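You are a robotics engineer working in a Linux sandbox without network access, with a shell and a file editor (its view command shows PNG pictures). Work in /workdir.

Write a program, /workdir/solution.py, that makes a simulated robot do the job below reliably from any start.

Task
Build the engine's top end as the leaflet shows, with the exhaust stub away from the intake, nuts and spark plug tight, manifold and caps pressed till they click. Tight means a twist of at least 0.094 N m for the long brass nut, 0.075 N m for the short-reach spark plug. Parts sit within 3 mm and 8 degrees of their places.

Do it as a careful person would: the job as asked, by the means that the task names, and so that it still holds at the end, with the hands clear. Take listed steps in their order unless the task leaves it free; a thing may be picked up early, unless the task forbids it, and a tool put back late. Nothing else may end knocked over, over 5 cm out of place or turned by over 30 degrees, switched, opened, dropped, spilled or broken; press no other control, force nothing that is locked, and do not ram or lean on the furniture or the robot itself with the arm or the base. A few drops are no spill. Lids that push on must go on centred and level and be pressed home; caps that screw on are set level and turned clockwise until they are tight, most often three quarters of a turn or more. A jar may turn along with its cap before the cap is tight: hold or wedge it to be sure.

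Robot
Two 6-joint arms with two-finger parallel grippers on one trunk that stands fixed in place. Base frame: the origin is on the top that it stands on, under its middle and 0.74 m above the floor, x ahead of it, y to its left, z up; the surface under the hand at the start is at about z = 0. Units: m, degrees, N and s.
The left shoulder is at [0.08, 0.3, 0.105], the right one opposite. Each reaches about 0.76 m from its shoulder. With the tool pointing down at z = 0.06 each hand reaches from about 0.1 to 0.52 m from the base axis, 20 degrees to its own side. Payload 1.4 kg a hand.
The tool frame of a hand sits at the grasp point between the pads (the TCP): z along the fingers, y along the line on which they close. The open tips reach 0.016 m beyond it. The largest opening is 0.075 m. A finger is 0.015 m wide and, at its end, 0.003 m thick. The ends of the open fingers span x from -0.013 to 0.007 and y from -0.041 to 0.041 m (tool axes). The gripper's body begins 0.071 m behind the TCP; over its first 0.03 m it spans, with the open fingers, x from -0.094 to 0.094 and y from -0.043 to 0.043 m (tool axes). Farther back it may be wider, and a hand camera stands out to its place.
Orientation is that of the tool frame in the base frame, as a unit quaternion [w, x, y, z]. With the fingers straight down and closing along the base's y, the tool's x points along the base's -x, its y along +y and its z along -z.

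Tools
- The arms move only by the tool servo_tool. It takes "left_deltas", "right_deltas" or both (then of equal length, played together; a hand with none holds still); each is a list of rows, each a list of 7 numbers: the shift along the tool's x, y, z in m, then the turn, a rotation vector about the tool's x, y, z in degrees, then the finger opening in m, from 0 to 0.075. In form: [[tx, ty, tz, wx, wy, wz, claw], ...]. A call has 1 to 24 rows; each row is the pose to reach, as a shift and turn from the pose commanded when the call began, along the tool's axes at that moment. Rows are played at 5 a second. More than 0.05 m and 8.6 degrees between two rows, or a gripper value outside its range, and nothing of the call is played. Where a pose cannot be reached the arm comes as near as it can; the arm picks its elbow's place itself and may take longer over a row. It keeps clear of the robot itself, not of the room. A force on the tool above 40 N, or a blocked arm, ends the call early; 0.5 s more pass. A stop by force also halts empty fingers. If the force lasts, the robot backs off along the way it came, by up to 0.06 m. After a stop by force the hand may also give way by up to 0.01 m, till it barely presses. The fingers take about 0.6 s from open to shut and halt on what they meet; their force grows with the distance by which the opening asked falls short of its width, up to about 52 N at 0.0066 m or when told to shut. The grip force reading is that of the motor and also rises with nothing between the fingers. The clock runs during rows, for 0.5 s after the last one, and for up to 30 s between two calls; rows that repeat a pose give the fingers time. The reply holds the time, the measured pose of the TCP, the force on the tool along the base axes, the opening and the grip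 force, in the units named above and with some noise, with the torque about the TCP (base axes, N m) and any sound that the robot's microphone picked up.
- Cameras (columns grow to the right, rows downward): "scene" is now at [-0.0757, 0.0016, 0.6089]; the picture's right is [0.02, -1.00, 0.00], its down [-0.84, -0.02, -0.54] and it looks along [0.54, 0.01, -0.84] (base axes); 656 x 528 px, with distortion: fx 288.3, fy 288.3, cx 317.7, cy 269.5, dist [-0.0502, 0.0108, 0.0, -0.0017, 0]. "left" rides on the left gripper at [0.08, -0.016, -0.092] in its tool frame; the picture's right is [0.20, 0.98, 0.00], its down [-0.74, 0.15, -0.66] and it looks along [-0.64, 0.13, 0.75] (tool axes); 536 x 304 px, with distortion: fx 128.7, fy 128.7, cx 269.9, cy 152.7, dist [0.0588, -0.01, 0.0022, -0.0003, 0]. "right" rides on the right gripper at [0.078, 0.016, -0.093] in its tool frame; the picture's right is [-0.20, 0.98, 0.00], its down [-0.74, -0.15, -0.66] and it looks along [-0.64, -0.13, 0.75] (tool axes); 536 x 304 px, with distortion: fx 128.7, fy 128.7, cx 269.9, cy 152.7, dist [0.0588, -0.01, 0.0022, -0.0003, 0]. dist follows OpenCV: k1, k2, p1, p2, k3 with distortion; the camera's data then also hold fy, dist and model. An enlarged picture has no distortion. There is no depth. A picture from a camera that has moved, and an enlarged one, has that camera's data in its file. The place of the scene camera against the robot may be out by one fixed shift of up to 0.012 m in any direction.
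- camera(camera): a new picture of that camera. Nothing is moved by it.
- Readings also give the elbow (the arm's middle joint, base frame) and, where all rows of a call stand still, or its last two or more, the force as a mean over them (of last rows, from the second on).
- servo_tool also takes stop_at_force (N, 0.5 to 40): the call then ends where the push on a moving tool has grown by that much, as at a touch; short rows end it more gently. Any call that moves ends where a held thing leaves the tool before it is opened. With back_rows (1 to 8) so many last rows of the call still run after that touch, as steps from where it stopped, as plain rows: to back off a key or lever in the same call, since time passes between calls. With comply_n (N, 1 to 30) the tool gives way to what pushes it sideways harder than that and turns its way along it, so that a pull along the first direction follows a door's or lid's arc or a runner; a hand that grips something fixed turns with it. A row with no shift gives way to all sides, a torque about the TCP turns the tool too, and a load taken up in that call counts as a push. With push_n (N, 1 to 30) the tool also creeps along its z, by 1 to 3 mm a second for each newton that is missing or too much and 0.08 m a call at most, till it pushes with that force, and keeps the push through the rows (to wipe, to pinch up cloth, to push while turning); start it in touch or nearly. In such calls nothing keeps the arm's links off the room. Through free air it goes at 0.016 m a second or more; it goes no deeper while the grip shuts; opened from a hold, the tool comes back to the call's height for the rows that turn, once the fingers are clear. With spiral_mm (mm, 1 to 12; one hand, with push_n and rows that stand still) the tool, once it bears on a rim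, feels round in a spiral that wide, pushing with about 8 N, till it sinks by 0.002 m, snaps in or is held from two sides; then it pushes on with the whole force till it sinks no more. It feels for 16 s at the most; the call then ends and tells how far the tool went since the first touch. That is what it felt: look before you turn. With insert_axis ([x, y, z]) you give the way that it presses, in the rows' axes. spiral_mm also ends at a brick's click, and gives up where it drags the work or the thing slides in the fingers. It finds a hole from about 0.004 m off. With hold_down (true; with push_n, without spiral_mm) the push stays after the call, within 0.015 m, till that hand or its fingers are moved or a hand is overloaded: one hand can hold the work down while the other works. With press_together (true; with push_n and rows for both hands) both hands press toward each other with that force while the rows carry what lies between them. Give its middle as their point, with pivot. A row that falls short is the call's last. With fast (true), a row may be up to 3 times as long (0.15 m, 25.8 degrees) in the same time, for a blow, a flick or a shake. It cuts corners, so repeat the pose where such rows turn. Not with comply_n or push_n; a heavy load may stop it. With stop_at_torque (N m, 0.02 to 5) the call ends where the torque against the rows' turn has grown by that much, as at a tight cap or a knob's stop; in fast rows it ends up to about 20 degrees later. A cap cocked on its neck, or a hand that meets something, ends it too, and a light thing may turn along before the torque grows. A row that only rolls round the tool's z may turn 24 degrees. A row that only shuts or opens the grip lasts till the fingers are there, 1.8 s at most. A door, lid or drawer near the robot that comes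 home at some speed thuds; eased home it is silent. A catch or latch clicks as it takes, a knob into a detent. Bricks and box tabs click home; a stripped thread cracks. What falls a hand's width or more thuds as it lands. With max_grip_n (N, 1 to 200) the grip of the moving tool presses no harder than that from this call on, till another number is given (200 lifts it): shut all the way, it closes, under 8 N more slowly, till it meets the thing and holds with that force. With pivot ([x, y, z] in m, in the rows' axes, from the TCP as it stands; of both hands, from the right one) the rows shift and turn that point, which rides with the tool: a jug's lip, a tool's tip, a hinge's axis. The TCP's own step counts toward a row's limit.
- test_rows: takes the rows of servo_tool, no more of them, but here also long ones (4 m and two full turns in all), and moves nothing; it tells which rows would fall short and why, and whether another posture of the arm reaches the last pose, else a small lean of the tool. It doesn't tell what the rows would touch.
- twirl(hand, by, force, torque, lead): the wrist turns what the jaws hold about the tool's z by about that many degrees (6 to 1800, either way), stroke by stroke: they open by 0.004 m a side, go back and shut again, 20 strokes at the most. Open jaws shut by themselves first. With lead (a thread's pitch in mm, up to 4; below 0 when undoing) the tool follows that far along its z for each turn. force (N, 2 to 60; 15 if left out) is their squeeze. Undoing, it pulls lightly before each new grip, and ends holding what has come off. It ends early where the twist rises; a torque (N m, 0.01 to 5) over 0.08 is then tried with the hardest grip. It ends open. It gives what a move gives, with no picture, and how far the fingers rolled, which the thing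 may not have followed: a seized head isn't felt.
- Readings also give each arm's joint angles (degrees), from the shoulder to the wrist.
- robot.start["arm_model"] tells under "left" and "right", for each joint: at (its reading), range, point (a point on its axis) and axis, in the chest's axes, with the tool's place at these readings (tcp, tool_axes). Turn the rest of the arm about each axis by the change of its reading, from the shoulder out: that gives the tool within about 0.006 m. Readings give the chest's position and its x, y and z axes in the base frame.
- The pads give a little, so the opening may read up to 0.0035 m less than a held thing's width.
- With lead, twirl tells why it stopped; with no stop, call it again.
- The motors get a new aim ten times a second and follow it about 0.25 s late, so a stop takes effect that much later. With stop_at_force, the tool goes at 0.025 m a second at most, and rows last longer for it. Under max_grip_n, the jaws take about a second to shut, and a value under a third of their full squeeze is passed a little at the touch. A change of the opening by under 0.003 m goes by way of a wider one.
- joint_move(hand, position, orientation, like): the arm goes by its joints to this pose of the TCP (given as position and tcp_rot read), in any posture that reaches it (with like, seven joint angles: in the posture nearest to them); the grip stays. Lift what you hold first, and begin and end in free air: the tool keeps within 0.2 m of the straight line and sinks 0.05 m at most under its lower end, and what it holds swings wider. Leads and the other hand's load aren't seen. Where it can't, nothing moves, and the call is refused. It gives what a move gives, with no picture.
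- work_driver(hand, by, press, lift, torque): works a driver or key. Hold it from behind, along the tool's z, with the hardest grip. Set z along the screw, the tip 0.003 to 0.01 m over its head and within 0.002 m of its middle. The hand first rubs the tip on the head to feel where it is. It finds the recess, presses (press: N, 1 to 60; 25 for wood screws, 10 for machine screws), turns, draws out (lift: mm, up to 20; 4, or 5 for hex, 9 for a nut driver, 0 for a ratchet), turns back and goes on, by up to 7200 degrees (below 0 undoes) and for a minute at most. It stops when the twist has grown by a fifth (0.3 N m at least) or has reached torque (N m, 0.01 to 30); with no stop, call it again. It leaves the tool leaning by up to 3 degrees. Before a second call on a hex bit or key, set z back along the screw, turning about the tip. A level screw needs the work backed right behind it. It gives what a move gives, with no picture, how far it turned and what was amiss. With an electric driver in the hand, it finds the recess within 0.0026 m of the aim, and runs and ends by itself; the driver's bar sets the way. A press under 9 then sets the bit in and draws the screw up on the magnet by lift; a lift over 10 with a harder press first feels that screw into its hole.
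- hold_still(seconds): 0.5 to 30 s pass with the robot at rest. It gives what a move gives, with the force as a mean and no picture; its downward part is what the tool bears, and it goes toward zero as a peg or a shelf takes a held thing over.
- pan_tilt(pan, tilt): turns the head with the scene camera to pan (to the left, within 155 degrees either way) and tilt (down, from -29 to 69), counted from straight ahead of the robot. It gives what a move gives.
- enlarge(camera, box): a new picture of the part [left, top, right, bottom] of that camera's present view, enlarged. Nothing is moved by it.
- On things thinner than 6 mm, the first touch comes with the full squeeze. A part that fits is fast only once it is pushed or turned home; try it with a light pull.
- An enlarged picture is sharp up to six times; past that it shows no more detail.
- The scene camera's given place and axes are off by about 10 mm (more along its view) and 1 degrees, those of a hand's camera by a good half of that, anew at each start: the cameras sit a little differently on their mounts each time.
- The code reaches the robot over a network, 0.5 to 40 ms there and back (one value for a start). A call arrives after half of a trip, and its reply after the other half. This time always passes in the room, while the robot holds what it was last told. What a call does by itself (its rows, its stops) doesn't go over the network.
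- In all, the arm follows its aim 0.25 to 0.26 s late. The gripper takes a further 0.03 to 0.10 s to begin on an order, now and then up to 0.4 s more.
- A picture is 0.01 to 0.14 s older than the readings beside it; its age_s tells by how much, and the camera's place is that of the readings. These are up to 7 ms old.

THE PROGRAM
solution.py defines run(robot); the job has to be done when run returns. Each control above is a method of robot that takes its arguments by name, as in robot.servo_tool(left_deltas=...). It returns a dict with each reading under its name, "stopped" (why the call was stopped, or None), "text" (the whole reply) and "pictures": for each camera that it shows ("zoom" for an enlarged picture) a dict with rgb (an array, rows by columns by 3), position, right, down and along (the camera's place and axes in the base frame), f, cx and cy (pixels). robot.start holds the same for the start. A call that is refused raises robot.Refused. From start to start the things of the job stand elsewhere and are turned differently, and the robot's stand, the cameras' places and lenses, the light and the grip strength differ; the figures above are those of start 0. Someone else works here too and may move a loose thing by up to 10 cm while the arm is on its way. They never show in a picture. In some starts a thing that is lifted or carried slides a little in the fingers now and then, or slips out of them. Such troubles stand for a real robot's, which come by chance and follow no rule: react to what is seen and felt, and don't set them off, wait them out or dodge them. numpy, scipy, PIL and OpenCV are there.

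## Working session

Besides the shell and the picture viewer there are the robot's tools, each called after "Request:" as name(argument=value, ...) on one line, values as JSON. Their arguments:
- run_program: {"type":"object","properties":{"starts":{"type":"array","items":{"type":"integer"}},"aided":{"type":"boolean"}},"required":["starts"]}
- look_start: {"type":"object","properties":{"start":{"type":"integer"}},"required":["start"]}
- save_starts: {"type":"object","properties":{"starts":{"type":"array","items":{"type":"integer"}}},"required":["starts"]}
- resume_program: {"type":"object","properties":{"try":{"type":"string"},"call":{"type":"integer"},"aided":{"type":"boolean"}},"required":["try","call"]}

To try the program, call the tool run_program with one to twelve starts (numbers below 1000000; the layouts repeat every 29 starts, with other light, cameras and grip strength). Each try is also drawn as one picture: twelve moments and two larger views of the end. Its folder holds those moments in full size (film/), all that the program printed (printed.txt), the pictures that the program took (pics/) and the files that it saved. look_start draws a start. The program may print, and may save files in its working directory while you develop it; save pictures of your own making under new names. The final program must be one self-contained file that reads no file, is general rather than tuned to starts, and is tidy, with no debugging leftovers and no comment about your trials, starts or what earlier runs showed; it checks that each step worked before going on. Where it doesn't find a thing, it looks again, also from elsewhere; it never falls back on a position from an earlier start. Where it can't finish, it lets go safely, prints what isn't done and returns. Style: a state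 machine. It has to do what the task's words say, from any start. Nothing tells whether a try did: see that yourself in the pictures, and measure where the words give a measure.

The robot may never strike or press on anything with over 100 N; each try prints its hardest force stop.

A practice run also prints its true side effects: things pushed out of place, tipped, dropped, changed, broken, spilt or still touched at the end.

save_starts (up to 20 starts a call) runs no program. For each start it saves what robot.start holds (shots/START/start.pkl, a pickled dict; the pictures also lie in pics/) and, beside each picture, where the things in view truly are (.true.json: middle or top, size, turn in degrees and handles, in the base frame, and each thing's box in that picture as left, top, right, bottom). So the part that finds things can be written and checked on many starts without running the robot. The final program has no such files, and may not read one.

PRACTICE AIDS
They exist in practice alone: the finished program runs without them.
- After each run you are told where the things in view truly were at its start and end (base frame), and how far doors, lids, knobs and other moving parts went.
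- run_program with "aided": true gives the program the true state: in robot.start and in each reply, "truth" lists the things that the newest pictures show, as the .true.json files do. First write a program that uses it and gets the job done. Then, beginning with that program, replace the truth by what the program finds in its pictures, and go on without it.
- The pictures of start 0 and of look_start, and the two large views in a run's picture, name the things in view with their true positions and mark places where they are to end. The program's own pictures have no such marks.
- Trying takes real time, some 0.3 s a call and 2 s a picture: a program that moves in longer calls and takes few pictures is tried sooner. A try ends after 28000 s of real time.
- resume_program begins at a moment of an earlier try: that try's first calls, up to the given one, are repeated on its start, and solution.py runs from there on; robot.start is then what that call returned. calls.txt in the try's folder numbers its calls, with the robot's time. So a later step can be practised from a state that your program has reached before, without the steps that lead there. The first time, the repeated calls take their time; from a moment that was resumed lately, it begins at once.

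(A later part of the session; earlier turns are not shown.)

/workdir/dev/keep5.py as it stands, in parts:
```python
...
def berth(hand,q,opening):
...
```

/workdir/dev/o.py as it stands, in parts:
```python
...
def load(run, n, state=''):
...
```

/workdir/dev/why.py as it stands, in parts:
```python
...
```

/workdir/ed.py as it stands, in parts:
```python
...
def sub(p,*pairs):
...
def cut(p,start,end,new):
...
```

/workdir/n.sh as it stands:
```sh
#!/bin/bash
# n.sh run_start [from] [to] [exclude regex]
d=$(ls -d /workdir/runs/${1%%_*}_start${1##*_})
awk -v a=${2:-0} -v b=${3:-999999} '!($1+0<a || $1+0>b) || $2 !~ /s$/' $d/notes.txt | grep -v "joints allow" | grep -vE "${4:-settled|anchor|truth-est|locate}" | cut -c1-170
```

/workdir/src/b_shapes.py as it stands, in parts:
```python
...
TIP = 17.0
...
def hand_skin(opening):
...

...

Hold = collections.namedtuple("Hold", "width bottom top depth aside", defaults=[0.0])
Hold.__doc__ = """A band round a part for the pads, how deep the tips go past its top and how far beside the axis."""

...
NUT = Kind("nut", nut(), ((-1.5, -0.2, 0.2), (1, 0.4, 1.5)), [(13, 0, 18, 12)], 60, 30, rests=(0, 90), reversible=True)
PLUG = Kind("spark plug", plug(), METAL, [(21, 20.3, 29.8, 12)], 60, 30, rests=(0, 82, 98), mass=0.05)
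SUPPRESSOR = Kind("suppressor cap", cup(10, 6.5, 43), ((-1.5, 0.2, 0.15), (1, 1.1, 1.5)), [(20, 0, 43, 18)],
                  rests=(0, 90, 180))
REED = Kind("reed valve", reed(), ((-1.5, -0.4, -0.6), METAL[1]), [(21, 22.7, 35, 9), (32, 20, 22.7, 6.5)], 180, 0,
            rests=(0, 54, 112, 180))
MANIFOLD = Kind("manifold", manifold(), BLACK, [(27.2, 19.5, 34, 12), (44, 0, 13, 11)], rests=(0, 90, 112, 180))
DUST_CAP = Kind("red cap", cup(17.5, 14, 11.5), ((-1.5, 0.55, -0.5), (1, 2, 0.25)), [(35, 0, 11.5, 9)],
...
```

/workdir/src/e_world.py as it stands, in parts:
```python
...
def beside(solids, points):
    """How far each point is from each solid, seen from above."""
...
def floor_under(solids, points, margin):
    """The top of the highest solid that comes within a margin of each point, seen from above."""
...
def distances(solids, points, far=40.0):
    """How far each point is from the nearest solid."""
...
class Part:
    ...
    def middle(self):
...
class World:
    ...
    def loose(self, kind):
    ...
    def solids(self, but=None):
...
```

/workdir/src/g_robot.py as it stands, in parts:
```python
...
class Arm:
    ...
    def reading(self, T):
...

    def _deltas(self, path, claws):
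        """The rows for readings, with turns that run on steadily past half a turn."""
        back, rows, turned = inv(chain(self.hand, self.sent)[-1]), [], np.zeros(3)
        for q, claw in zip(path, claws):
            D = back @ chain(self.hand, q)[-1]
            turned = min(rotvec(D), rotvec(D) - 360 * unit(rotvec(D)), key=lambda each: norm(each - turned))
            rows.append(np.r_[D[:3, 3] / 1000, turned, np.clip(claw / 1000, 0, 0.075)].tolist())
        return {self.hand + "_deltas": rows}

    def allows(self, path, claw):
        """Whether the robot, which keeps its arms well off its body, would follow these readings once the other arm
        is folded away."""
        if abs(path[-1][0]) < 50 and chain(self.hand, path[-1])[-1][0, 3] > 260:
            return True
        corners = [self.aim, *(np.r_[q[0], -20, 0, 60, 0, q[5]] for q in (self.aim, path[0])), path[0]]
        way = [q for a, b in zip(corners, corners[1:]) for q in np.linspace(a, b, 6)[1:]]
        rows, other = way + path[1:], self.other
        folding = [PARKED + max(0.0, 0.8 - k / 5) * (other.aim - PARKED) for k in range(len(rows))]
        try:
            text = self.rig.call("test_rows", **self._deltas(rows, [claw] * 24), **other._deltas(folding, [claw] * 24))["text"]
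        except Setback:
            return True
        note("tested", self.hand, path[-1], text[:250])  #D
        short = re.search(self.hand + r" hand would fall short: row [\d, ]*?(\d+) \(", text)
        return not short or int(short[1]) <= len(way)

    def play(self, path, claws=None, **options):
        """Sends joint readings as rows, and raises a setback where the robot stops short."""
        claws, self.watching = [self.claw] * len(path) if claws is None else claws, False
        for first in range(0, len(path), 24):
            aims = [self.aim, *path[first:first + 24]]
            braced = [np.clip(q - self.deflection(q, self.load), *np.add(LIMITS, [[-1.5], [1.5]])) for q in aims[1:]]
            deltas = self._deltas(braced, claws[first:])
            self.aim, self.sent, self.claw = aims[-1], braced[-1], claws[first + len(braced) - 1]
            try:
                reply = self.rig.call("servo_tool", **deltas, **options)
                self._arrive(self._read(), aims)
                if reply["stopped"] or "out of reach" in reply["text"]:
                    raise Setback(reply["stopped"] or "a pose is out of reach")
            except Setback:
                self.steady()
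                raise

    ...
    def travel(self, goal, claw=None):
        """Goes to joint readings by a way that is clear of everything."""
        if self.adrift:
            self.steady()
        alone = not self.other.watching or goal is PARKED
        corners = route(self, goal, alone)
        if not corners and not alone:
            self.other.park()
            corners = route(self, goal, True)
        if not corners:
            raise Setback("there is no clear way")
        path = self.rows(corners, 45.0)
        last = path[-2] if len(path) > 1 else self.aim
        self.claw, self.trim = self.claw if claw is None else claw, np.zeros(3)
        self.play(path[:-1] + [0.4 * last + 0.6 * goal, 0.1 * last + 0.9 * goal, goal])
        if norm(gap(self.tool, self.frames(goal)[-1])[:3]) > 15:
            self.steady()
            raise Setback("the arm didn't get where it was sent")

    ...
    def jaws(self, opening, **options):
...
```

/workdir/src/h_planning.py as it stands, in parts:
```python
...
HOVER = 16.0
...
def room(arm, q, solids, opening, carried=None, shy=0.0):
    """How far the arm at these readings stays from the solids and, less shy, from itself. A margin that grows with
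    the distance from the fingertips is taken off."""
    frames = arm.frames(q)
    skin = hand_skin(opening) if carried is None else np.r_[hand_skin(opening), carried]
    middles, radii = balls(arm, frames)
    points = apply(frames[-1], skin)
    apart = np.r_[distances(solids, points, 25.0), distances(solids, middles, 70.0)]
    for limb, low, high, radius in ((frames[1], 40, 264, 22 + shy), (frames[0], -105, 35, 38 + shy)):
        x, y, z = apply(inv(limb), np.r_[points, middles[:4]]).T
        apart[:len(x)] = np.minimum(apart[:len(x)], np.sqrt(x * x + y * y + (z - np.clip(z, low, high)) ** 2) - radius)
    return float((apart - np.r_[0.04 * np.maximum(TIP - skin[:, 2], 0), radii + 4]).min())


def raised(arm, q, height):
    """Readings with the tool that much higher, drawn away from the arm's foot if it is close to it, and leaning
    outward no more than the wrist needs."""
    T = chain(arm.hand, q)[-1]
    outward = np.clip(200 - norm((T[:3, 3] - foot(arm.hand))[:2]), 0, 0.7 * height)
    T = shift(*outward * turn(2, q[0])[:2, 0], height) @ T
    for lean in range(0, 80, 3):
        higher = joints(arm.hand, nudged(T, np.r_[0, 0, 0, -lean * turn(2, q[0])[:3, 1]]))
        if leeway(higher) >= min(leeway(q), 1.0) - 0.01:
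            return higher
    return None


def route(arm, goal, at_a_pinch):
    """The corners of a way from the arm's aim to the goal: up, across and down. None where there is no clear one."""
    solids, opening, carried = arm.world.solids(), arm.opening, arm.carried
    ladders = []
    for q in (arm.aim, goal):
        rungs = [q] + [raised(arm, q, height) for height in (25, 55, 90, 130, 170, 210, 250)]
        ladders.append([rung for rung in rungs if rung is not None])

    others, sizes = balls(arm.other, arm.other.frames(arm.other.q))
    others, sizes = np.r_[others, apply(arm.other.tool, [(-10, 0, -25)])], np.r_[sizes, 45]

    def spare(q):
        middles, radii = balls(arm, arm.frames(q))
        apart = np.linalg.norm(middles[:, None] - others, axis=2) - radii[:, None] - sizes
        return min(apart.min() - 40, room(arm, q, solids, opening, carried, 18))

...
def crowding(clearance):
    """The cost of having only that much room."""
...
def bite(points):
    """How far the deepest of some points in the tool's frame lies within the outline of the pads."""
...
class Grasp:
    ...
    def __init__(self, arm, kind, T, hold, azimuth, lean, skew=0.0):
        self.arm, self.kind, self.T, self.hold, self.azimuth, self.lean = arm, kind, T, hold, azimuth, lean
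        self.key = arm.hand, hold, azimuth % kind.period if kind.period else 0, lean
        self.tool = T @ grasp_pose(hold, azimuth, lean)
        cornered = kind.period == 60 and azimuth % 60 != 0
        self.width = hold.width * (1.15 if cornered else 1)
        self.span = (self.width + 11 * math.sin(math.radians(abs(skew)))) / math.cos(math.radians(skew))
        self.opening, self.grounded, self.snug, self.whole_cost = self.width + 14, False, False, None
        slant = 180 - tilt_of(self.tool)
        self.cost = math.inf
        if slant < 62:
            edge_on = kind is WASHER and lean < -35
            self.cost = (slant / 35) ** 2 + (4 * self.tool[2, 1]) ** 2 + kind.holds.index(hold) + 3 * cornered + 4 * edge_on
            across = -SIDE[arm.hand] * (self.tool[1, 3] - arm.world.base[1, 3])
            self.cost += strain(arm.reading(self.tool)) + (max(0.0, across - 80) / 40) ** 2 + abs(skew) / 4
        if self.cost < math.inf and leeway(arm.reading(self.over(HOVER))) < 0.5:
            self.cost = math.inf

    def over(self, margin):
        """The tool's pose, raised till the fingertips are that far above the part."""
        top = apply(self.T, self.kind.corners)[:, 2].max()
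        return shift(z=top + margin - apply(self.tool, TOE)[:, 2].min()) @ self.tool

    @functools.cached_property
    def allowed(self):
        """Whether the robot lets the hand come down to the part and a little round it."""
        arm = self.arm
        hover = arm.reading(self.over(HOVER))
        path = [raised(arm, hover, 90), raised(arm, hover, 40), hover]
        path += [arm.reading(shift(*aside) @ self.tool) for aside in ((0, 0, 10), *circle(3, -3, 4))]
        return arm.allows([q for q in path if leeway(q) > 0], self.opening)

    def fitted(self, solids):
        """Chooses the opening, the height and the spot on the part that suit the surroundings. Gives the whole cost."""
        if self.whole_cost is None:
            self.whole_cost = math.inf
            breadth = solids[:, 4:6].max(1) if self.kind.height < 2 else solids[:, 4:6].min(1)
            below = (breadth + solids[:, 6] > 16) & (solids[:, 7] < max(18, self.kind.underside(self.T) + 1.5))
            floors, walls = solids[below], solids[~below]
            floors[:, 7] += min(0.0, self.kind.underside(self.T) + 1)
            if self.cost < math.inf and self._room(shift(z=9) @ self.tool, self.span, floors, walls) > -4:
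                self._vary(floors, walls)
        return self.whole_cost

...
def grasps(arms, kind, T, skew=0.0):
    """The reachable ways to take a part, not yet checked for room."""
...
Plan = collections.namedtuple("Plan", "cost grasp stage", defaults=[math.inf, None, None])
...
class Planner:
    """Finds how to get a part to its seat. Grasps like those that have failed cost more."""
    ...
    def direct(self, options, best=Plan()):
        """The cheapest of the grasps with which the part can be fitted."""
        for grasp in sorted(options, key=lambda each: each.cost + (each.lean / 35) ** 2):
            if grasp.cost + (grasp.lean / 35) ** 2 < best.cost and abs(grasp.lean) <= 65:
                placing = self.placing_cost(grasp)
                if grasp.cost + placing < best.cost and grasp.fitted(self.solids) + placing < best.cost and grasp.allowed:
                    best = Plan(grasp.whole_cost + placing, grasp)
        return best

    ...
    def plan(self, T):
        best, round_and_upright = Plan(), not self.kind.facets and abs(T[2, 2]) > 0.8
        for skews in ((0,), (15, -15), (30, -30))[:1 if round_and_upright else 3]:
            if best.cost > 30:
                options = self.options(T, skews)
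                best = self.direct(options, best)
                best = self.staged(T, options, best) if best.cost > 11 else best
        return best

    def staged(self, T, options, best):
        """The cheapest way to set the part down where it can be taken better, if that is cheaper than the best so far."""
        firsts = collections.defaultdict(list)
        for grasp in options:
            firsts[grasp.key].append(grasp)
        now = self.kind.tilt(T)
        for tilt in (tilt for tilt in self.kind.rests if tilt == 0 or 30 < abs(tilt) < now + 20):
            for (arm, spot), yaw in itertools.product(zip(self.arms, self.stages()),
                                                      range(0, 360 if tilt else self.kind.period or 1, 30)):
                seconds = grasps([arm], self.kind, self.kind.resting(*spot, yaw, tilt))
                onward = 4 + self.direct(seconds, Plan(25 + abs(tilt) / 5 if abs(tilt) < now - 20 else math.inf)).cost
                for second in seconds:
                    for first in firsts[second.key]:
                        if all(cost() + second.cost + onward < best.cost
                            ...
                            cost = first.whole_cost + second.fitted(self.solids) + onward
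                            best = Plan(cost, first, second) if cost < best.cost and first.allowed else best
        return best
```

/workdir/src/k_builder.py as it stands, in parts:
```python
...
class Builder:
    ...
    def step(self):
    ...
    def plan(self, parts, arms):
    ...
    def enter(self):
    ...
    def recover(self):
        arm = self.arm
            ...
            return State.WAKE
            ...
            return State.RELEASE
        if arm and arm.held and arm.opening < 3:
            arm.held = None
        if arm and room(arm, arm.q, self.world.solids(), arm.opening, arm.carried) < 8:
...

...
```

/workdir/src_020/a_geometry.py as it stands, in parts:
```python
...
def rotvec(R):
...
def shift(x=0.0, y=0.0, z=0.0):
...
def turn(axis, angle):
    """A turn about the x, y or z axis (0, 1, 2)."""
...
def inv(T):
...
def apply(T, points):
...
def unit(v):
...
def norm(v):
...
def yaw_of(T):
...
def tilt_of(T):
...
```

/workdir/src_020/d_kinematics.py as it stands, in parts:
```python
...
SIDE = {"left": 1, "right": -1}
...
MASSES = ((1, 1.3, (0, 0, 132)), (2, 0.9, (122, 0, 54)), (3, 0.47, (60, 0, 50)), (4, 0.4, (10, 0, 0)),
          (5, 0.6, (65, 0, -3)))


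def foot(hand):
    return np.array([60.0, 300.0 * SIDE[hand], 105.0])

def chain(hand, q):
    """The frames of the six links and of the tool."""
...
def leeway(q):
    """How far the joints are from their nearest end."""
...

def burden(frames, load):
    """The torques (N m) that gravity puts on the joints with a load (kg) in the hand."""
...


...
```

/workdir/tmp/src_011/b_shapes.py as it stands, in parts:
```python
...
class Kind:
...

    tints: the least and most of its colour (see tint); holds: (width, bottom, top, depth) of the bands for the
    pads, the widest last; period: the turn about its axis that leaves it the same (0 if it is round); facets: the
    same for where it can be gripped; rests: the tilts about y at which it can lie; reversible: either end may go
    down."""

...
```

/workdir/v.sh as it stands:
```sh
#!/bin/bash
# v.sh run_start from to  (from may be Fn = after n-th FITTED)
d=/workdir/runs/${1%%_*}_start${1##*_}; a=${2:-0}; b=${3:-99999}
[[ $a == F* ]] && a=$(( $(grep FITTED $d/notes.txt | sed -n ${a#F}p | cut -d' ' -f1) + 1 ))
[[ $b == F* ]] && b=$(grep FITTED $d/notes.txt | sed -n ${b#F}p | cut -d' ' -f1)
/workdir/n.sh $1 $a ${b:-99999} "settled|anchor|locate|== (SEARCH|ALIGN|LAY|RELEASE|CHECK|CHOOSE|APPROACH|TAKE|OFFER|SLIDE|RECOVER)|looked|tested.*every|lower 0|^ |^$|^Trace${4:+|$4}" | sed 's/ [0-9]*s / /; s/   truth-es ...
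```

```bash
cd /workdir && ./v.sh 024_15 298 312; grep -h "^307 .*!!" runs/024_start15/notes.txt | cut -c1-330; echo; ./v.sh 024_2 378 394; grep -h "^39[01] .*\(!!\|SETB\)" runs/024_start2/notes.txt | cut -c1-330; echo; ./v.sh 024_5 143 166;  grep -h "^152 .*\(!!\|SETB\)" runs/024_start5/notes.txt | cut -c1-330; ./v.sh 024_5 495 502; ./v.sh 024_5 1063 1070
```

```text
300 refind head 0.71 [-0.84 1.29 -1.05] z -1.31 tilt 0.56 unrest 1.30
300   T [0.63 -2.20 1.42] z [0.00 24.0] tilt 0 yaw -79.00
300 plan 1.71 right -20 spare 14 shallow 0 slide 0 lift 1.4 bite 3.5 tips 5.3 False [106.0 130.0 10.9] None
306 closed 57.70 [-0.59 -0.27 -0.68 -0.55 0.64 0.20]
307 SETBACK a pose is out of reach
307 placing 0.39 90.00 0 (0, 0)

381 inspect 0.38 [0.39 0.11 0.43] [-0.45 0.15 0.41 0.16 -3.92 0.09]
381   T [-0.33 0.53 -1.09] z [183.0 194.0] tilt 27 yaw -16.00
381 placing 4.71 -90.00 6 (0, 0)
382 == ENTER washer
383 peck [-0.82 -0.66 13.3 -0.27 0.02 -0.09] sunk -1.29
384 stir [0.54 1.49 8.53 0.70 0.50 0.12] sunk 3.47
385 placing 4.71 -90.00 6 (0, 0)
388 inspect 0.37 [0.41 0.11 0.43] [-0.11 0.01 -0.15 -0.04 -5.03 -0.02]
388   T [-0.37 0.35 -1.12] z [181.0 193.0] tilt 30 yaw -14.00
388 placing 4.99 30.00 6 (0, 0)
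390 !! {'stopped': 'stopped in row 3 (left hand): the held thing left the tool; the commanded pose is now the measured one', 'heard': 'thud'
391 SETBACK stopped in row 3 (left hand): the held thing left the tool; the commanded pose is now the measured one
391 == SURVEY washer
390 547s !! {'stopped': 'stopped in row 3 (left hand): the held thing left the tool; the commanded pose is now the measured one', 'heard': 'thud'}
391 548s SETBACK stopped in row 3 (left hand): the held thing left the tool; the commanded pose is now the measured one

143 plan 1.30 left 15 spare 14 shallow 0 slide 1 lift 0.1 bite 4.8 tips 25.7 True [-52.6 175.1 19.0] None
148 closed 57.30 [0.95 0.77 0.78 -0.06 -0.39 -0.10]
150 placing 5.14 -90.00 27 (0, 0)
151 !! {'stopped': 'stopped in row 8 (left hand): the held thing left the tool; the commanded pose is now the measured one'}
152 SETBACK stopped in row 8 (left hand): the held thing left the tool; the commanded pose is now the measured one
152 == SET_DOWN base gasket
160 plan 2.94 left 15 spare 14 shallow 0 slide 1 lift -1.9 bite 4.8 tips 25.5 False [-52.4 175.1 20.6] None
162 refind base gasket 0.24 [-1.32 0.95 2.05] z 12.34 tilt 12.43 unrest 3.32
162   T [77.2 -36.7 -7.45] z [7.00 23.0] tilt 9 yaw -76.00
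164 refind base gasket 0.21 [-0.90 0.88 2.00] z 8.36 tilt 17.61 unrest 2.85
164   T [76.8 -36.6 -7.41] z [7.00 23.0] tilt 9 yaw -76.00
164 SETBACK the part isn't where it was seen
164 == SURVEY base gasket
152 207s SETBACK stopped in row 8 (left hand): the held thing left the tool; the commanded pose is now the measured one
495 plan 5.49 left -10 spare 14 shallow 0 slide 0 lift 2.0 bite 1.1 tips 5.8 True [-231.9 -234.2 1.48] None
499 refind washer 0.25 [14.0 -26.7 2.93] z -0.37 tilt 29.52 unrest 1.21
499   T [237.3 235.6 163.8] z [166.0 169.0] tilt 0 yaw -153.00
501 refind washer 0.24 [17.1 -20.2 5.88] z -0.13 tilt 92.40 unrest 1.10
501   T [234.2 229.0 160.9] z [166.0 169.0] tilt 0 yaw -153.00
501 SETBACK the part isn't where it was seen
501 == SURVEY washer
1065 check manifold 0.65 [0.66 0.00 0.66] [0.15 -0.13 -0.39 -0.07 -0.07 0.25] home 0.64
1065 FITTED manifold
1065 plan 0.75 right 15 spare 14 shallow 0 slide 0 lift -2.4 bite 5.1 tips 40.0 False [-11.8 -442.1 5.84] None
1067 refind red cap 0.17 [21.6 16.5 12.6] z 0.78 tilt 87.95 unrest 0.91
1069 refind red cap 0.03 [0.05 2.12 -0.73] z -0.83 tilt 0.63 unrest 0.83
1069 SETBACK the part isn't where it was seen
1069 == SURVEY red cap
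```

```bash
cd /workdir && cp -r src src_024 && grep -n "holds\b" src/*.py | cut -c1-190; cat ed.py; cat src/i_surveying.py | sed -n 85,153p; grep -n "allows" dev/*.py | head
```

```text
src/a_geometry.py:133:        """The same body with only those edge points for which keep(x, y, z) holds."""
src/b_shapes.py:101:    tints: the least and most of its colour (see tint); holds: the widest last; period: the turn about its axis that
src/b_shapes.py:105:    def __init__(self, name, shape, tints, holds, period=0, facets=None, rests=(0,), reversible=False, mass=0.01,
src/b_shapes.py:108:        self.holds = [Hold(*each) for each in holds]
src/d_kinematics.py:71:    It holds the bench's shift and turn, the scene camera's error and, for each arm, the joints' offsets, their
src/f_seeing.py:131:    """Parts of a kind that the pictures may show, where allowed(spots, margin) holds."""
src/h_planning.py:125:            self.cost = (slant / 35) ** 2 + (4 * self.tool[2, 1]) ** 2 + kind.holds.index(hold) + 3 * cornered + 4 * edge_on
src/h_planning.py:201:    for P, hold in itertools.product(poses, kind.holds):
src/h_planning.py:225:        self.opening = 7 + (1.155 * step.kind.holds[0].width if step.thread else width)
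src/j_handling.py:101:        """Whether a stud holds the part back when it is tugged to both sides."""
src/j_handling.py:196:        arm, (start, end), flats = self.arm, self.stroke, self.step.kind.holds[0].width
src/k_builder.py:228:                   for hold in kind.holds)
import glob
def path(p): return glob.glob('/workdir/src/'+p+'*.py')[0] if len(p)==1 else '/workdir/'+p
def sub(p,*pairs):
    p=path(p); s=open(p).read()
    for a,b in pairs:
        assert s.count(a)==1,(p,a,s.count(a)); s=s.replace(a,b)
    open(p,'w').write(s)
def cut(p,start,end,new):
    p=path(p); s=open(p).read(); assert s.count(start)==1,(start,s.count(start))
    a=s.index(start); b=len(s) if end is None else s.index(end,a+1)
    open(p,'w').write(s[:a]+new+s[b:])

def find_arm(arm):
    """Learns an arm's errors by looking at the engine from two sides."""
    for learn, posture in ((locate, (60, 245, 28, 0)), (anchor, (130, 165, 20, 50 * SIDE[arm.hand]))):
        arm.travel(arm.told(facing(arm, np.zeros(3), *posture)), claw=60)
        if not learn(arm.world, arm.look((0, -15, 80), 250), arm.camera_pose):
            raise Setback("the hand's camera doesn't show the engine")
    arm.park()


def open_ground(world):
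    """A test for spots at which a loose part may be, with a margin."""
    solids, ground = world.furniture(), np.array([solid(apply(world.base, GROUND))])
    solids = solids[(solids[:, 7] > 30) & (np.hypot(*solids[:, :2].T) > 100)]
    return lambda spots, margin: (beside(solids, spots).min(0) > -margin) & (beside(ground, spots)[0] < 20 + margin)


def table_spots(world):
    """Spots all over the table, at the height of a small part."""
    spots = np.r_[apply(world.base, GROUND), np.array(HOLDERS)[:, :3]]
    solids = world.solids()
    spots[:, 2] = floor_under(solids, spots, 4) + 4
    return spots[spots[:, 2] < 23]


def in_sight(view, spots, bodies, farthest=math.inf):
    """Which of the spots show well in a picture."""
    local, back = apply(inv(view.T), spots), view.eye - spots
    seen = (view.shows(view.pixels(local), 0.06 * view.height) & (unit(local)[:, 2] > 0.65)
            & (np.linalg.norm(back, axis=1) < farthest) & (unit(back)[:, 2] > 0.5))
    if seen.any():
        seen[seen] = ~hidden(spots[seen], view.eye, bodies + view.near)
    return seen


def vantages(rig, spots, farthest=340):
    """Arms and readings at which the hand's camera sees some of the spots, and which; those that see most come first."""
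    world = rig.world
    solids, bodies, found = world.solids(), world.bodies() + rig.stands(), []
    for arm, swing, reach, roll in itertools.product(rig.arms, range(-125, 126, 25), (190, 320, 450), (0, -55, 55, -110, 110)):
        x, y, _ = apply(world.base, foot(arm.hand) + reach * turn(2, swing)[:3, 0])
        q = arm.reading(facing(arm, np.array([x, y, 0]), 0, 125, 8, roll))
        if leeway(q) > 2 and room(arm, q, solids, 20, shy=18) > 16:
            lens, tool = copy.copy(rig.lenses[arm.hand]), arm.frames(q)[-1]
            lens.T, lens.near = tool @ arm.mount, [(fingers(0), tool)]
            worth = 1.6 - np.linalg.norm(spots - lens.eye, axis=1) / farthest
            if worth @ in_sight(lens, spots, [], farthest) > 0.7 * max((each[0] for each in found), default=0):
                seen = in_sight(lens, spots, bodies, farthest)
                found.append((worth @ seen, arm, q, seen))
    return [each[1:] for each in sorted(found, key=lambda each: -each[0]) if each[0] > 0]


def look_out(rig, spots):
    """Takes a hand's camera to where it shows many of the spots. Gives its pictures and which spots are dealt with."""
    for arm, q, seen in vantages(rig, spots)[:4]:
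        try:
            arm.other.park()
            arm.travel(q, claw=0)
        except Setback:
            continue
        wanted, views = spots[seen], []
        while len(wanted):
            ways = unit(wanted - arm.camera_pose()[:3, 3])
            middle = (ways @ ways.T > 0.93).sum(1).argmax()
            views.append(arm.look(wanted[middle], 300))
            anchor(rig.world, views[-1], arm.camera_pose)
            wanted = wanted[~in_sight(views[-1], wanted, []) & (ways @ ways[middle] < 0.99)]
        return views, seen
    return [], np.ones(len(spots), bool)
dev/o.py:60:Arm.allows = lambda *a: True
```

```bash
cd /workdir && cat > tmp/e.py <<'E'
from ed import *
sub('b',('"width bottom top depth aside", defaults=[0.0])','"width bottom top depth aside price", defaults=[0.0, 0.0])'),
 ('"""A band round a part for the pads, how deep the tips go past its top and how far beside the axis."""','"""A band round a part for the pads, how deep the tips go past its top, how far beside the axis, and\nhow much less it is liked than the part\'s first hold."""'),
 ("; holds: the widest last; period: the turn about its axis that\n    leaves it the same (0 if it is round); facets: the same for where it can be gripped; rests: the tilts about y at\n    which it can lie; reversible: either end may go down.",
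  "; period: the turn about its axis that leaves it the same (0 if\n    it is round); facets: the same for where it can be gripped; rests: the tilts about y at which it can lie;\n    reversible: either end may go down."),
 ("[(21, 20.3, 29.8, 12)], 60, 30, rests=(0, 82, 98), mass=0.05)","[(21, 20.3, 29.8, 12), (10.5, 44, 59, 10, 0, 10)], 60, 30,\n            rests=(0, 82, 98), mass=0.05)"),
 ("(32, 20, 22.7, 6.5)], 180, 0,\n            rests","(32, 20, 22.7, 6.5, 0, 1)],\n            180, 0, rests"),
 ("(44, 0, 13, 11)]","(44, 0, 13, 11, 0, 1)]"))
sub('d',('''def burden(''','''def berth(hand, q, opening):
    """How far the hand at these readings is outside the zone round its body that the robot won't enter."""
    frames = chain(hand, q)
    if frames[-1][0, 3] > 330:
        return math.inf
    one = FINGER_EDGES + (0, opening / 2, 0)
    points = apply(frames[-1], np.r_[one, one * (1, -1, 1), CAMERA_EDGE * (1, SIDE[hand], 1)])
    x, y, z = points.T
    beyond = np.array([(np.hypot(x - 60, np.maximum(abs(abs(y) - 300) - 70, 0)) - 45, z - 65), (np.hypot(x, y) - 57, z - 56)])
    stands = np.linalg.norm(np.maximum(beyond, 0), axis=1) + np.minimum(beyond.max(1), 0)
    x, y, z = apply(inv(frames[1]), points).T
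    shoulder = np.sqrt((x + 41) ** 2 + (abs(y) + 20) ** 2 + (z - 23) ** 2) - 101.5
    upper_arm = np.sqrt(x * x + y * y + np.minimum(z, 0) ** 2) - 45.5
    return float(min(stands.min(), shoulder.min(), upper_arm.min()))


def burden('''),('''          (5, 0.6, (65, 0, -3)))
''','''          (5, 0.6, (65, 0, -3)))
FINGER_EDGES = np.concatenate([np.linspace(a, b, 8) for a, b in itertools.pairwise(
    ((4, 1, 8), (3, 23, -70), (-87, 24, -72), (-5, 1, 10)))])
CAMERA_EDGE = np.array([(83, -21, -95), (92, -19, -110)])
'''))
cut('g','    def allows(','    def play(','')
sub('g',('''        alone = not self.other''','''        if claw is not None and claw < self.opening - 3 and berth(self.hand, goal, self.opening) < 30:
            self.jaws(claw)
        alone = not self.other'''))
cut('g','    def _deltas(','    def play(','''    def _deltas(self, path, claws):
        """The rows for readings, with turns that run on steadily past half a turn."""
        back, rows, turned = inv(chain(self.hand, self.sent)[-1]), [], np.zeros(3)
        for q, claw in zip(path, claws):
            D = back @ chain(self.hand, q)[-1]
            turned = min(rotvec(D), rotvec(D) - 360 * unit(rotvec(D)), key=lambda each: norm(each - turned))
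            rows.append(np.r_[D[:3, 3] / 1000, turned, np.clip(claw / 1000, 0, 0.075)].tolist())
        return {self.hand + "_deltas": rows}

''')
cut('h','    @functools.cached_property\n    def allowed','    def fitted(','')
sub('h',('''    frames = arm.frames(q)
    skin =''','''    allowed = berth(arm.hand, q, opening) - 4
    if allowed < -5:
        return allowed
    frames = arm.frames(q)
    skin ='''),
 ("return float((apart - np.r_[0.04 * np.maximum(TIP - skin[:, 2], 0), radii + 4]).min())","return float(min(allowed, (apart - np.r_[0.04 * np.maximum(TIP - skin[:, 2], 0), radii + 4]).min()))"),
 (" and grasp.allowed:",":"),(" and first.allowed else"," else"),
 ("kind.holds.index(hold) + 3","hold.price + 3"),
 ('''        if self.cost < math.inf and leeway(arm.reading(self.over(HOVER))) < 0.5:
            self.cost = math.inf
''','''        if self.cost < math.inf:
            q = arm.reading(self.over(HOVER))
            self.cost += crowding(berth(arm.hand, q, self.span + 10) - 4) if leeway(q) >= 0.5 else math.inf
'''),
 ('''        rungs = [q] + [raised(arm, q, height) for height in (25, 55, 90, 130, 170, 210, 250)]
        ladders.append([rung for rung in rungs if rung is not None])
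''','''        rungs = [raised(arm, q, height) for height in (25, 55, 90, 130, 170, 210, 250)]
        ladders.append([q] + [rung for rung in rungs if rung is not None])
'''),
 ("        if leeway(higher) >= min(leeway(q), 1.0) - 0.01:\n            return higher\n","        if leeway(higher) >= min(leeway(q), 1.0) - 0.01:\n            return higher if berth(arm.hand, higher, arm.opening) > 4 else None\n"),
 ("            if grasp.cost + (grasp.lean / 35) ** 2 < best.cost and abs(grasp.lean) <= 65:\n","            apt = abs(grasp.lean) <= 65 and not (self.step.thread and grasp.hold.price)\n            if apt and grasp.cost + (grasp.lean / 35) ** 2 < best.cost:\n"))
sub('k',("                   for hold in kind.holds)","                   for hold in ([self.grasp.hold] if self.step.thread else kind.holds))"),
 ('''        if arm and arm.held and arm.opening < 3:
''','''        if arm and arm.held and "left the tool" in self.setbacks[-1]:
            arm.jaws(0)
        if arm and arm.held and arm.opening < 3:
'''))
E
PYTHONPATH=. python3 tmp/e.py && grep -n functools src/*.py; sed -i '/Arm.allows/d' dev/o.py; ls marks/024_start11 | grep -A1 -B1 077; python3 dev/why.py 022_4:67:PEER 022_9:310:PEER 022_38:351:PEER 022_10:374:PEER
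```

```text
src/a_geometry.py:5:import functools
0076.jpg
0077.jpg
0079.jpg
--
0729_CHOOSE.pkl
0775_APPROACH.pkl
0778.jpg
0834_APPROACH.pkl
022_4:67:PEER dowel 0.59 [99.2 57.8  9.4] tilt 0 yaw -7 under -0.1 unrest 0.1 opts 487 ok 78 leans [0, 5, 10] => 1.6 ('right', 20, 'spare 14 shallow 0 slide 0 lift -7.8 bite 5.2 tips 25.6', 0, '0.7') None 1.1s
022_4:67:PEER dowel 0.56 [-111.  -354.7    4.2] tilt 86 yaw 1 under -1.2 unrest 1.0 opts 88 ok 0 leans [] => inf None None 61.5s
022_9:310:PEER nut 0.74 [ 186.3 -290.8    9. ] tilt 0 yaw 37 under -0.0 unrest 0.0 opts 146 ok 106 leans [0, 5, 10] => 2.9 ('right', -30, 'spare 14 shallow 0 slide 0 lift -6.0 bite 6.0 tips 40.0', 0, '0.8') None 0.4s
022_9:310:PEER nut 0.72 [-187.1 -112.5    9. ] tilt 0 yaw 19 under 0.0 unrest 0.0 opts 296 ok 186 leans [0, 5, 10] => 2.4 ('left', -25, 'spare 14 shallow 0 slide 0 lift -6.0 bite 6.0 tips 40.0', 0, '0.5') None 0.6s
022_38:351:PEER spark plug 0.56 [-253.2 -266.4   36.3] tilt 0 yaw 45 under 2.3 unrest 0.0 opts 233 ok 20 leans [20, 25, 30] => 39.0 ('left', -30, 'spare 14 shallow 0 slide 0 lift -49.0 bite 5.2 tips 28.8', 0, '22.3') ('0', array([  0., 450.]), '10.7') 5.5s
022_10:374:PEER spark plug 0.56 [-243.4 -266.3   36.2] tilt 0 yaw 60 under 2.2 unrest 0.1 opts 199 ok 28 leans [20, 25, 30] => 49.8 ('left', -45, 'spare 14 shallow 0 slide -1 lift -49.0 bite 4.8 tips 32.3', 0, '31.9') ('0', array([-30., 450.]), '11.7') 6.0s
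```

```bash
cd /workdir && sed -i '/^import functools/d' src/a_geometry.py && cat > tmp/w.py <<'E'
exec(open('/workdir/dev/o.py').read())
def show(run,n,st,xy,full=True):
    b=load(run,n,st); W=b.world; p=min(W.loose(b.step.kind),key=lambda p:norm(p.middle[:2]-xy))
    P=Planner(W,b.rig.arms,b.step,p,[]); t=time.time()
    if full:
        c,g,s=P.plan(p.T); print(run,p.middle,'=> %.1f'%c,g and (g.arm.hand,g.lean,g.why,g.arm.reading(g.tool),'berth %.0f %.0f'%(berth(g.arm.hand,g.arm.reading(g.tool),g.opening),berth(g.arm.hand,g.arm.reading(g.over(HOVER)),g.opening)),'%.1f'%g.whole_cost),s and ('%.0f'%tilt_of(s.T),s.T[:2,3],'%.1f'%s.whole_cost),'%.1fs'%(time.time()-t))
    return b,W,p,P
show('024_11',729,'CHOOSE',(-184,-421)); show('022_9',310,'PEER',(-196,-293))
b,W,p,P=show('022_4',67,'PEER',(-111,-354),False)
print(P.solids[beside(P.solids,p.middle[None])[:,0]<40], W.leaflet[:3,3],yaw_of(W.leaflet))
for sk in (0,15,-15,30,-30):
    o=grasps(b.rig.arms,p.kind,p.T,sk); r=[]
    for g in o:
        q=g.arm.reading(g.tool); r.append((berth(g.arm.hand,q,g.span+6),g.arm.hand,g.lean,q,g.cost,distances(P.solids[P.solids[:,7]>1],apply(g.tool,hand_skin(g.span+5))).min()))
    r.sort(key=lambda e:-e[0]); print(sk,len(o)); [print('  ',*e) for e in r[:2]]
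E
python3 tmp/w.py; ls marks/022_start4 | tail -20 | tr '\n' ' '
```

```text
024_11 [-183.7 -421.2    9. ] => 19.4 ('right', 45, 'spare 14 shallow 0 slide 0 lift 0.7 bite 5.1 tips 40.0', array([-35.1,  22.6,  39. ,  71.5,  -5.4,  -5.6]), 'berth 7 7', '6.6') ('0', array([-165.,  -45.]), '6.0') 2.2s
022_9 [-196.2 -291.9   11. ] => 63.6 ('right', 15, 'spare 14 shallow 0 slide -1 lift -7.4 bite 3.1 tips 26.7', array([ 28.9, -14.2,  55.7,  62.4,   6. ,  21.3]), 'berth 6 6', '53.4') ('0', array([-165.,  -45.]), '3.3') 2.5s
[[  -7.8 -290.3    0.     1.   100.    92.5    0.     9. ]
 [ -93.3 -383.3    1.     0.     0.     0.     3.3   10.4]
 [   0.     0.     0.     1.  1500.  1500.     0.     0. ]] [214.8  55.4   0. ] -0.7816842797148779
0 88
   50.797144507256576 right -40 [-18.   34.8  29.2  80.2   3.8 -38.6] 6.348682950051477 -26.208519
   50.797144507256434 right 140 [-18.   34.8  29.2  80.2   3.8 -38.6] 6.348682950051482 -26.208519
15 114
   49.92898999488801 right -35 [ -6.7  37.8  29.3  81.2  -2.1 -40.9] 10.471449057042337 -45.117302
   49.92898999488801 right 145 [ -6.7  37.8  29.3  81.2  -2.1 -40.9] 10.471449057042346 -45.117302
-15 82
   49.37769745661677 right -35 [-12.2  38.   28.3  80.7 -15.2  23.7] 10.501954546357963 -33.55288
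   49.37769745661666 right 145 [-12.2  38.   28.3  80.7 -15.2  23.7] 10.501954546357954 -33.55288
30 160
   49.99815191626962 left -50 [-69.2  72.9 -57.4  42.7 -32.5 -97.8] 56.04295400162701 -19.499088
   49.99815191626962 left 130 [-69.2  72.9 -57.4  42.7 -32.5 -97.8] 56.042954001627 -19.499088
-30 86
   45.00422020483933 right 140 [-19.9  34.7  29.1  79.7 -11.8  27.3] 13.87638401368162 -19.923332
   45.00422020483924 right -40 [-19.9  34.7  29.1  79.7 -11.8  27.3] 13.87638401368163 -19.923332
0041.jpg 0042_SEARCH.pkl 0044.jpg 0046.jpg 0046_SEARCH.pkl 0049.jpg 0049_CHOOSE.pkl 0049_SEARCH.pkl 0067_PEER.pkl 0070.jpg 0070_CHOOSE.pkl 0070_SEARCH.pkl 0088_PEER.pkl 0090.jpg 0090_CHOOSE.pkl 0090_SEARCH.pkl 0108_PEER.pkl 0110.jpg 0110_CHOOSE.pkl 0110_SEARCH.pkl 
```

```bash
cd /workdir && cat > tmp/w2.py <<'E'
exec(open('/workdir/tmp/w.py').read().split("show('024_11'")[0])
for n in (49,70,90):
  b,W,p,P=show('022_4',n,'CHOOSE',(-111,-354),False); print(p.middle,tilt_of(p.T),yaw_of(p.T))
  walls=P.solids[P.solids[:,7]>18]; floors=P.solids[(P.solids[:,7]<18)]
  for sk in (0,15,-15,30,-30):
    o=grasps(b.rig.arms,p.kind,p.T,sk); r=[]
    for g in o:
        if g.arm.hand=='left': continue
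        band=np.array([(0,g.width/2,z) for z in np.linspace(0,19,9)]); band=apply(g.T@turn(2,g.azimuth),band)
        for sl in range(-10,11,2):
            tool=shift(*sl*unit(g.tool[:2,0]))@g.tool; skin=hand_skin(g.span+6); pts=apply(tool,skin)
            lift=max(0,float((floor_under(floors,pts,1.2)+0.05*(TIP-skin[:,2])-pts[:,2]).max())); tool=shift(z=lift)@tool
            q=g.arm.reading(tool); d=np.mean([bite(apply(inv(tool),band)+(e,0,0)) for e in (-3,0,3)])
            if d>1.5 and q is not None: r.append((round(berth(g.arm.hand,q,g.span+6),1),g.lean,sl,round(d,1),round(lift,1),q,round(g.cost,1),round(berth('right',g.arm.reading(g.over(HOVER)),g.span+6),1)))
    r.sort(key=lambda e:-e[0]); print(sk,len(o)); [print('  ',*e) for e in r[:1]]
print(W.calibration.x[40:46])
E
python3 tmp/w2.py
```

```text
[-111.  -354.7    4.2] 85.96112047744055 0.5492280625717476
0 88
15 114
-15 82
30 160
-30 86
[-111.  -354.7    4.2] 85.96112047744055 0.5492280625717476
0 88
15 114
-15 82
30 160
-30 86
[-111.  -354.7    4.2] 85.96112047744055 0.5492280625717476
0 88
15 114
-15 82
30 160
-30 86
[ 0.   0.1  0.  -1.5  0.1  3.1]
```

```bash
cd /workdir && sed -i 's/^for n in (49,70,90):/crowding=lambda c:0\nfor n in (49,):/; s/if d>1.5 and q/if d>-1 and q/; s/r\[:1\]/r[:3]/' tmp/w2.py && python3 tmp/w2.py; sed -n '/^def floor_under/,/^$/p;/^def beside/,/^$/p' src/e_world.py; sed -n 1,48p src/b_shapes.py; python3 mk.py 022_4 3 0.5 70 90 110
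```

```text
[-111.  -354.7    4.2] 85.96112047744055 0.5492280625717476
0 272
   19.4 -85 10 -0.7 6.7 [-43.3  -2.   48.9  67.4  19.2 -53.3] 4.8 20.0
   19.4 95 10 -0.7 6.7 [-43.3  -2.   48.9  67.4  19.2 -53.3] 4.8 20.0
   16.8 90 4 -0.9 7.1 [-47.9  -5.7  51.3  67.   21.4 -56.7] 4.8 15.9
15 320
   16.9 70 -8 -0.9 8.0 [-46.7  -1.7  48.5  77.9  -2.6 109.1] 8.9 15.7
   16.9 -110 -8 -0.9 8.0 [-46.7  -1.7  48.5  77.9  -2.6 109.1] 8.9 15.7
   15.2 -85 10 -0.2 5.5 [-27.7 -14.   53.6  63.2   9.5 -48.6] 5.1 17.3
-15 284
   1.3 -80 8 -1.0 7.5 [-46.8  -1.   48.7  66.4  20.  -43.2] 8.6 4.7
   1.3 100 8 -1.0 7.5 [-46.8  -1.   48.7  66.4  20.  -43.2] 8.6 4.7
   -3.6 -85 8 -0.7 6.9 [-50.   -5.   51.1  65.1  22.1 -45. ] 8.5 -1.4
30 364
   12.4 90 6 -0.8 6.1 [-28.5 -17.4  55.1  65.   10.4 -63.8] 8.9 13.6
   11.8 90 8 -0.9 6.1 [-29.1 -17.6  55.3  65.1  10.3 -64.4] 8.9 13.6
   10.5 -95 2 -0.9 6.8 [-32.6 -19.7  55.8  65.1  14.1 -67.4] 9.0 10.4
-30 279
   -13.7 -65 8 -0.3 6.8 [-37.9   3.5  45.8  65.7   9.6 -17.4] 9.1 -0.7
   -13.7 115 8 -0.3 6.8 [-37.9   3.5  45.8  65.7   9.6 -17.4] 9.1 -0.7
   -15.2 -65 10 -0.3 6.8 [-38.    3.1  46.2  65.7   9.5 -17.5] 9.1 -0.7
[ 0.   0.1  0.  -1.5  0.1  3.1]
def beside(solids, points):
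    """How far each point is from each solid, seen from above."""
    x, y, c, s, a, b, rounding, _ = solids.T[:, :, None]
    dx, dy = points[:, 0] - x, points[:, 1] - y
    u, v = np.abs(c * dx + s * dy) - a, np.abs(c * dy - s * dx) - b
    return np.sqrt(np.maximum(u, 0) ** 2 + np.maximum(v, 0) ** 2) + np.minimum(np.maximum(u, v), 0) - rounding

def floor_under(solids, points, margin):
    """The top of the highest solid that comes within a margin of each point, seen from above."""
    return ((beside(solids, points) < margin) * solids[:, 7:]).max(0)



# ---------------------------------------------------------------- the bench
# Its frame lies on the table under the bore: x away from the robot, the intake toward -y.

DECK, STUD_TOP, INTAKE_TOP, INTAKE_Y = 84.0, 178.0, 79.5, -82.0
STUDS = ((20, -26), (-20, 26), (20, 26), (-20, -26))
CORNERS = tuple(itertools.product((-1, 1), repeat=2))


def crankcase():
    crank = shift(z=43.8) @ turn(1, -90)
    pieces = [block(124, 190, 0, 8, step=4).at(0, -25),
              block(58.2, 78.2, 78, DECK, 7).where(lambda x, y, z: z > 83),
              block(52.3, 74.7, 8, 78, 4),
              lathe([(16.5, DECK), (16.5, 119.5), (14.5, 121.2), (0, 121.2)], 32),
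              (lathe([(22, 56), (22, 73.5), (17.8, 73.5), (17.8, INTAKE_TOP), (0, INTAKE_TOP)], 32)
               + rim(oblong(17.4, 23.6, INTAKE_TOP))).at(0, INTAKE_Y),
              block(41.5, 105, 8, 56, 5).at(0, -52.5).where(lambda x, y, z: z < 52),
              lathe([(0, -51.4), (32.5, -51.4), (32.5, -36), (0, -36)], 32).moved(crank),
              lathe([(31.1, 26), (31.1, 33), (0, 33)], 32).moved(crank),
              lathe([(13.7, 33), (13.7, 41), (0, 41)]).moved(crank),
              lathe([(5.5, 41), (5.5, 56), (0, 56)], 12).moved(crank)]
    pieces += [prism(circle(6.2, 8, 6), 12).at(51.2 * a, 84.2 * b - 25).where(lambda x, y, z: z > 11.9)
               for a, b in CORNERS]
    stud = lathe([(3, DECK), (3, STUD_TOP - 1.8), (2, STUD_TOP), (0, STUD_TOP)], 16, 1.5)
    return pieces + [stud.at(x, y).where(lambda x, y, z: abs(z - STUD_TOP + 1.8) > 0.1) for x, y in STUDS]


def boards():
    pieces = [block(7, 190, 9, 17).at(34.4, 230.4)]
    for x, y, length, width in ((-17.9, 230.4, 165, 220), (-7.8, -290.3, 185, 200)):
        pieces.append(block(length, width, 0, 9, step=3).at(x, y).where(lambda x, y, z: z > 8))
        pieces += [prism(circle(3.3, 9, 12), 10.4).at(x + a * (length / 2 - 7), y + b * (width / 2 - 7))
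                   for a, b in CORNERS]
    pieces += [block(75, 5.8, 9, 17).at(-52.8, y) for y in (154.4, 196.6, 264.6, 306.8)]
    return pieces + [prism(circle(3, 9, 12), 15).at(-14.8, y) for y in (-220.7, -270.7)]


HOLDERS = ((50, -230.3, 13.4, 7.2, 21.5), (45, -350.4, 20.5, 14.2, 29.7))
RINGS = [lathe([(outer, 9), (outer, top), (inner, top), (inner, 9)]).at(x, y) for x, y, outer, inner, top in HOLDERS]
FIXTURES = crankcase() + boards()
BENCH = sum(FIXTURES + RINGS)
NEIGHBOURS = [block(120, 220, 0, 100).at(372, 420), prism(circle(42, 0), 70).at(360, -408),
              prism(circle(58, 0), 85).at(68, 600), prism(circle(52, 0), 35).at(-58, 603),
              block(2000, 100, 0, 2000, step=2000).at(0, -686), block(100, 2000, 0, 2000, step=2000).at(475, 0)]
TABLE = block(3000, 3000, -40, 0, step=3000)
LEAFLET = block(300, 427, -4, 0, step=10).at(150).moved(turn(1, -60)).where(lambda x, y, z: z > 1.732 * x - 0.1)
```

View /workdir/tmp/a.png

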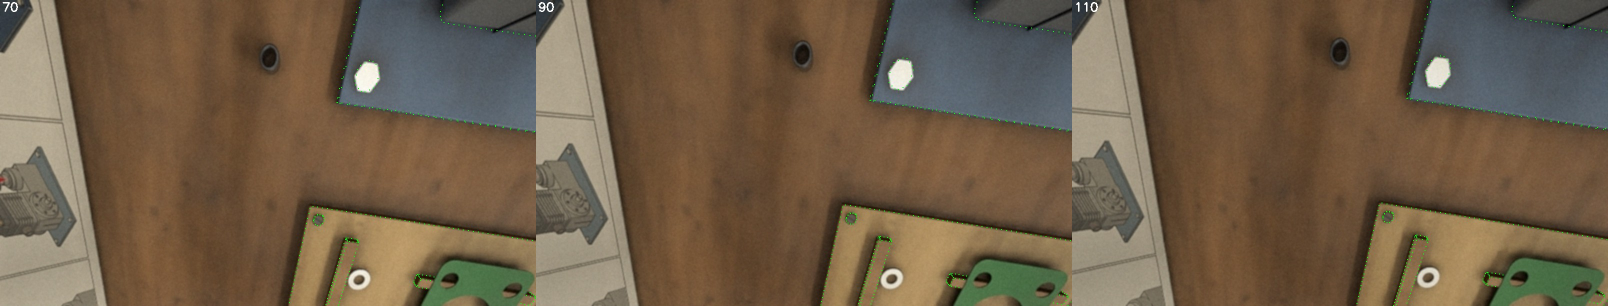

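```bash
cd /workdir && sed -i 's/if d>-1 and q/if d>1.5 and q/' tmp/w2.py && python3 tmp/w2.py
```

```text
[-111.  -354.7    4.2] 85.96112047744055 0.5492280625717476
0 272
   -20.7 -70 10 2.0 3.9 [-14.1  -5.6  51.1  61.8  -4.4 -17.2] 0.2 -6.5
   -20.7 110 10 2.0 3.9 [-14.1  -5.6  51.1  61.8  -4.4 -17.2] 0.2 -6.5
   -25.4 -75 8 1.6 4.1 [-15.1 -11.2  53.2  60.3  -3.4 -18.5] 0.1 -13.1
15 320
   -9.8 -100 -2 2.5 3.5 [-27.2 -42.2  64.8  58.7   8.9 -45.2] 4.1 -10.3
   -9.8 80 -2 2.5 3.5 [-27.2 -42.2  64.8  58.7   8.9 -45.2] 4.1 -10.3
   -10.2 -95 6 2.0 3.0 [-24.3 -38.6  63.9  59.5   5.3 -42.8] 4.0 -8.0
-15 284
   -37.3 -130 -6 1.5 5.1 [-74.2 -82.1  74.2  73.5  36.1 -54.8] 6.1 -40.2
   -37.3 50 -6 1.5 5.1 [-74.2 -82.1  74.2  73.5  36.1 -54.8] 6.1 -40.2
   -38.9 -130 -4 1.9 4.8 [-78.3 -80.9  74.1  75.3  37.8 -59.5] 6.1 -40.2
30 364
   -4.3 90 4 1.6 3.6 [-16.7 -33.3  62.2  60.1   2.5 -50.5] 7.7 -2.5
   -5.1 90 6 2.6 2.5 [-17.5 -33.7  62.6  60.1   2.6 -51.2] 7.7 -2.5
   -6.1 90 8 2.1 2.5 [-18.2 -34.1  62.8  60.4   2.6 -51.9] 7.7 -2.5
-30 279
   -44.7 125 0 1.9 5.0 [143.9 -26.6  80.9  75.   -3.9  -8.8] 9.3 -54.6
   -44.7 -55 0 1.9 5.0 [143.9 -26.6  80.9  75.   -3.9  -8.8] 9.3 -54.6
   -49.2 -120 2 1.6 4.6 [-20.  -79.8  72.6  65.3  -5.6   4.4] 9.0 -54.6
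[ 0.   0.1  0.  -1.5  0.1  3.1]
```

```bash
cd /workdir && cat > tmp/e.py <<'E'
from ed import *
sub('h',('''        self.span = (self.width + 11 * math.sin(math.radians(abs(skew)))) / math.cos(math.radians(skew))
''','''        cosine, sine = np.abs(turn(2, skew)[:2, 0])
        self.span = min((self.width + 11 * sine) / cosine, max(self.width, self.width * cosine + kind.height * sine))
'''),
("(max(0.0, across - 80) / 40) ** 2","min(max(0.0, across - 80) / 40, 3.5) ** 2"),
("((0,), (15, -15), (30, -30))[:1 if round_and_upright else 3]","((0,), (15, -15), (30, -30), (45, -45))[:4 if abs(T[2, 2]) < 0.8 else 3 if self.kind.facets else 1]"),
("        best, round_and_upright = Plan(), not self.kind.facets and abs(T[2, 2]) > 0.8\n","        best = Plan()\n"),
("if best.cost > 11 else best","if best.cost > 11 and any(\n                    grasp.fitted(self.solids) + 8 < best.cost for grasp in options) else best"))
sub('h',('''        self.span = min((self.width + 11 * sine) / cosine, max(self.width, self.width * cosine + kind.height * sine))
''','''        self.span = min((self.width + 11 * sine) / cosine, 2 * kind.radius)
'''))
E
PYTHONPATH=. python3 tmp/e.py; cat > tmp/w2.py <<'E'
exec(open('/workdir/tmp/w.py').read().split("show('024_11'")[0])
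for a in (('024_11',729,'CHOOSE',(-184,-421)),('022_9',310,'PEER',(-196,-293)),('022_4',67,'PEER',(-111,-354)),('022_10',374,'PEER',(0,0))):
    b,W,p,P=show(*a)
E
python3 tmp/w2.py
```

```text
024_11 [-183.7 -421.2    9. ] => 19.4 ('right', 45, 'spare 14 shallow 0 slide 0 lift 0.7 bite 5.1 tips 40.0', array([-35.1,  22.6,  39. ,  71.5,  -5.4,  -5.6]), 'berth 7 7', '6.6') ('0', array([-165.,  -45.]), '6.0') 2.3s
022_9 [-196.2 -291.9   11. ] => 64.1 ('right', 15, 'spare 14 shallow 0 slide -1 lift -7.4 bite 3.1 tips 26.7', array([ 28.9, -14.2,  55.7,  62.4,   6. ,  21.3]), 'berth 6 6', '53.9') ('0', array([-165.,  -45.]), '3.3') 2.5s
022_4 [-111.  -354.7    4.2] => inf None None 42.8s
022_10 [-243.4 -266.3   36.2] => 49.8 ('left', -45, 'spare 14 shallow 0 slide -1 lift -49.0 bite 4.8 tips 32.3', array([-82.7,  27.7,  -0. ,  21.8, -28.4,  28.9]), 'berth 5 40', '31.9') ('0', array([-30., 450.]), '11.7') 8.2s
```

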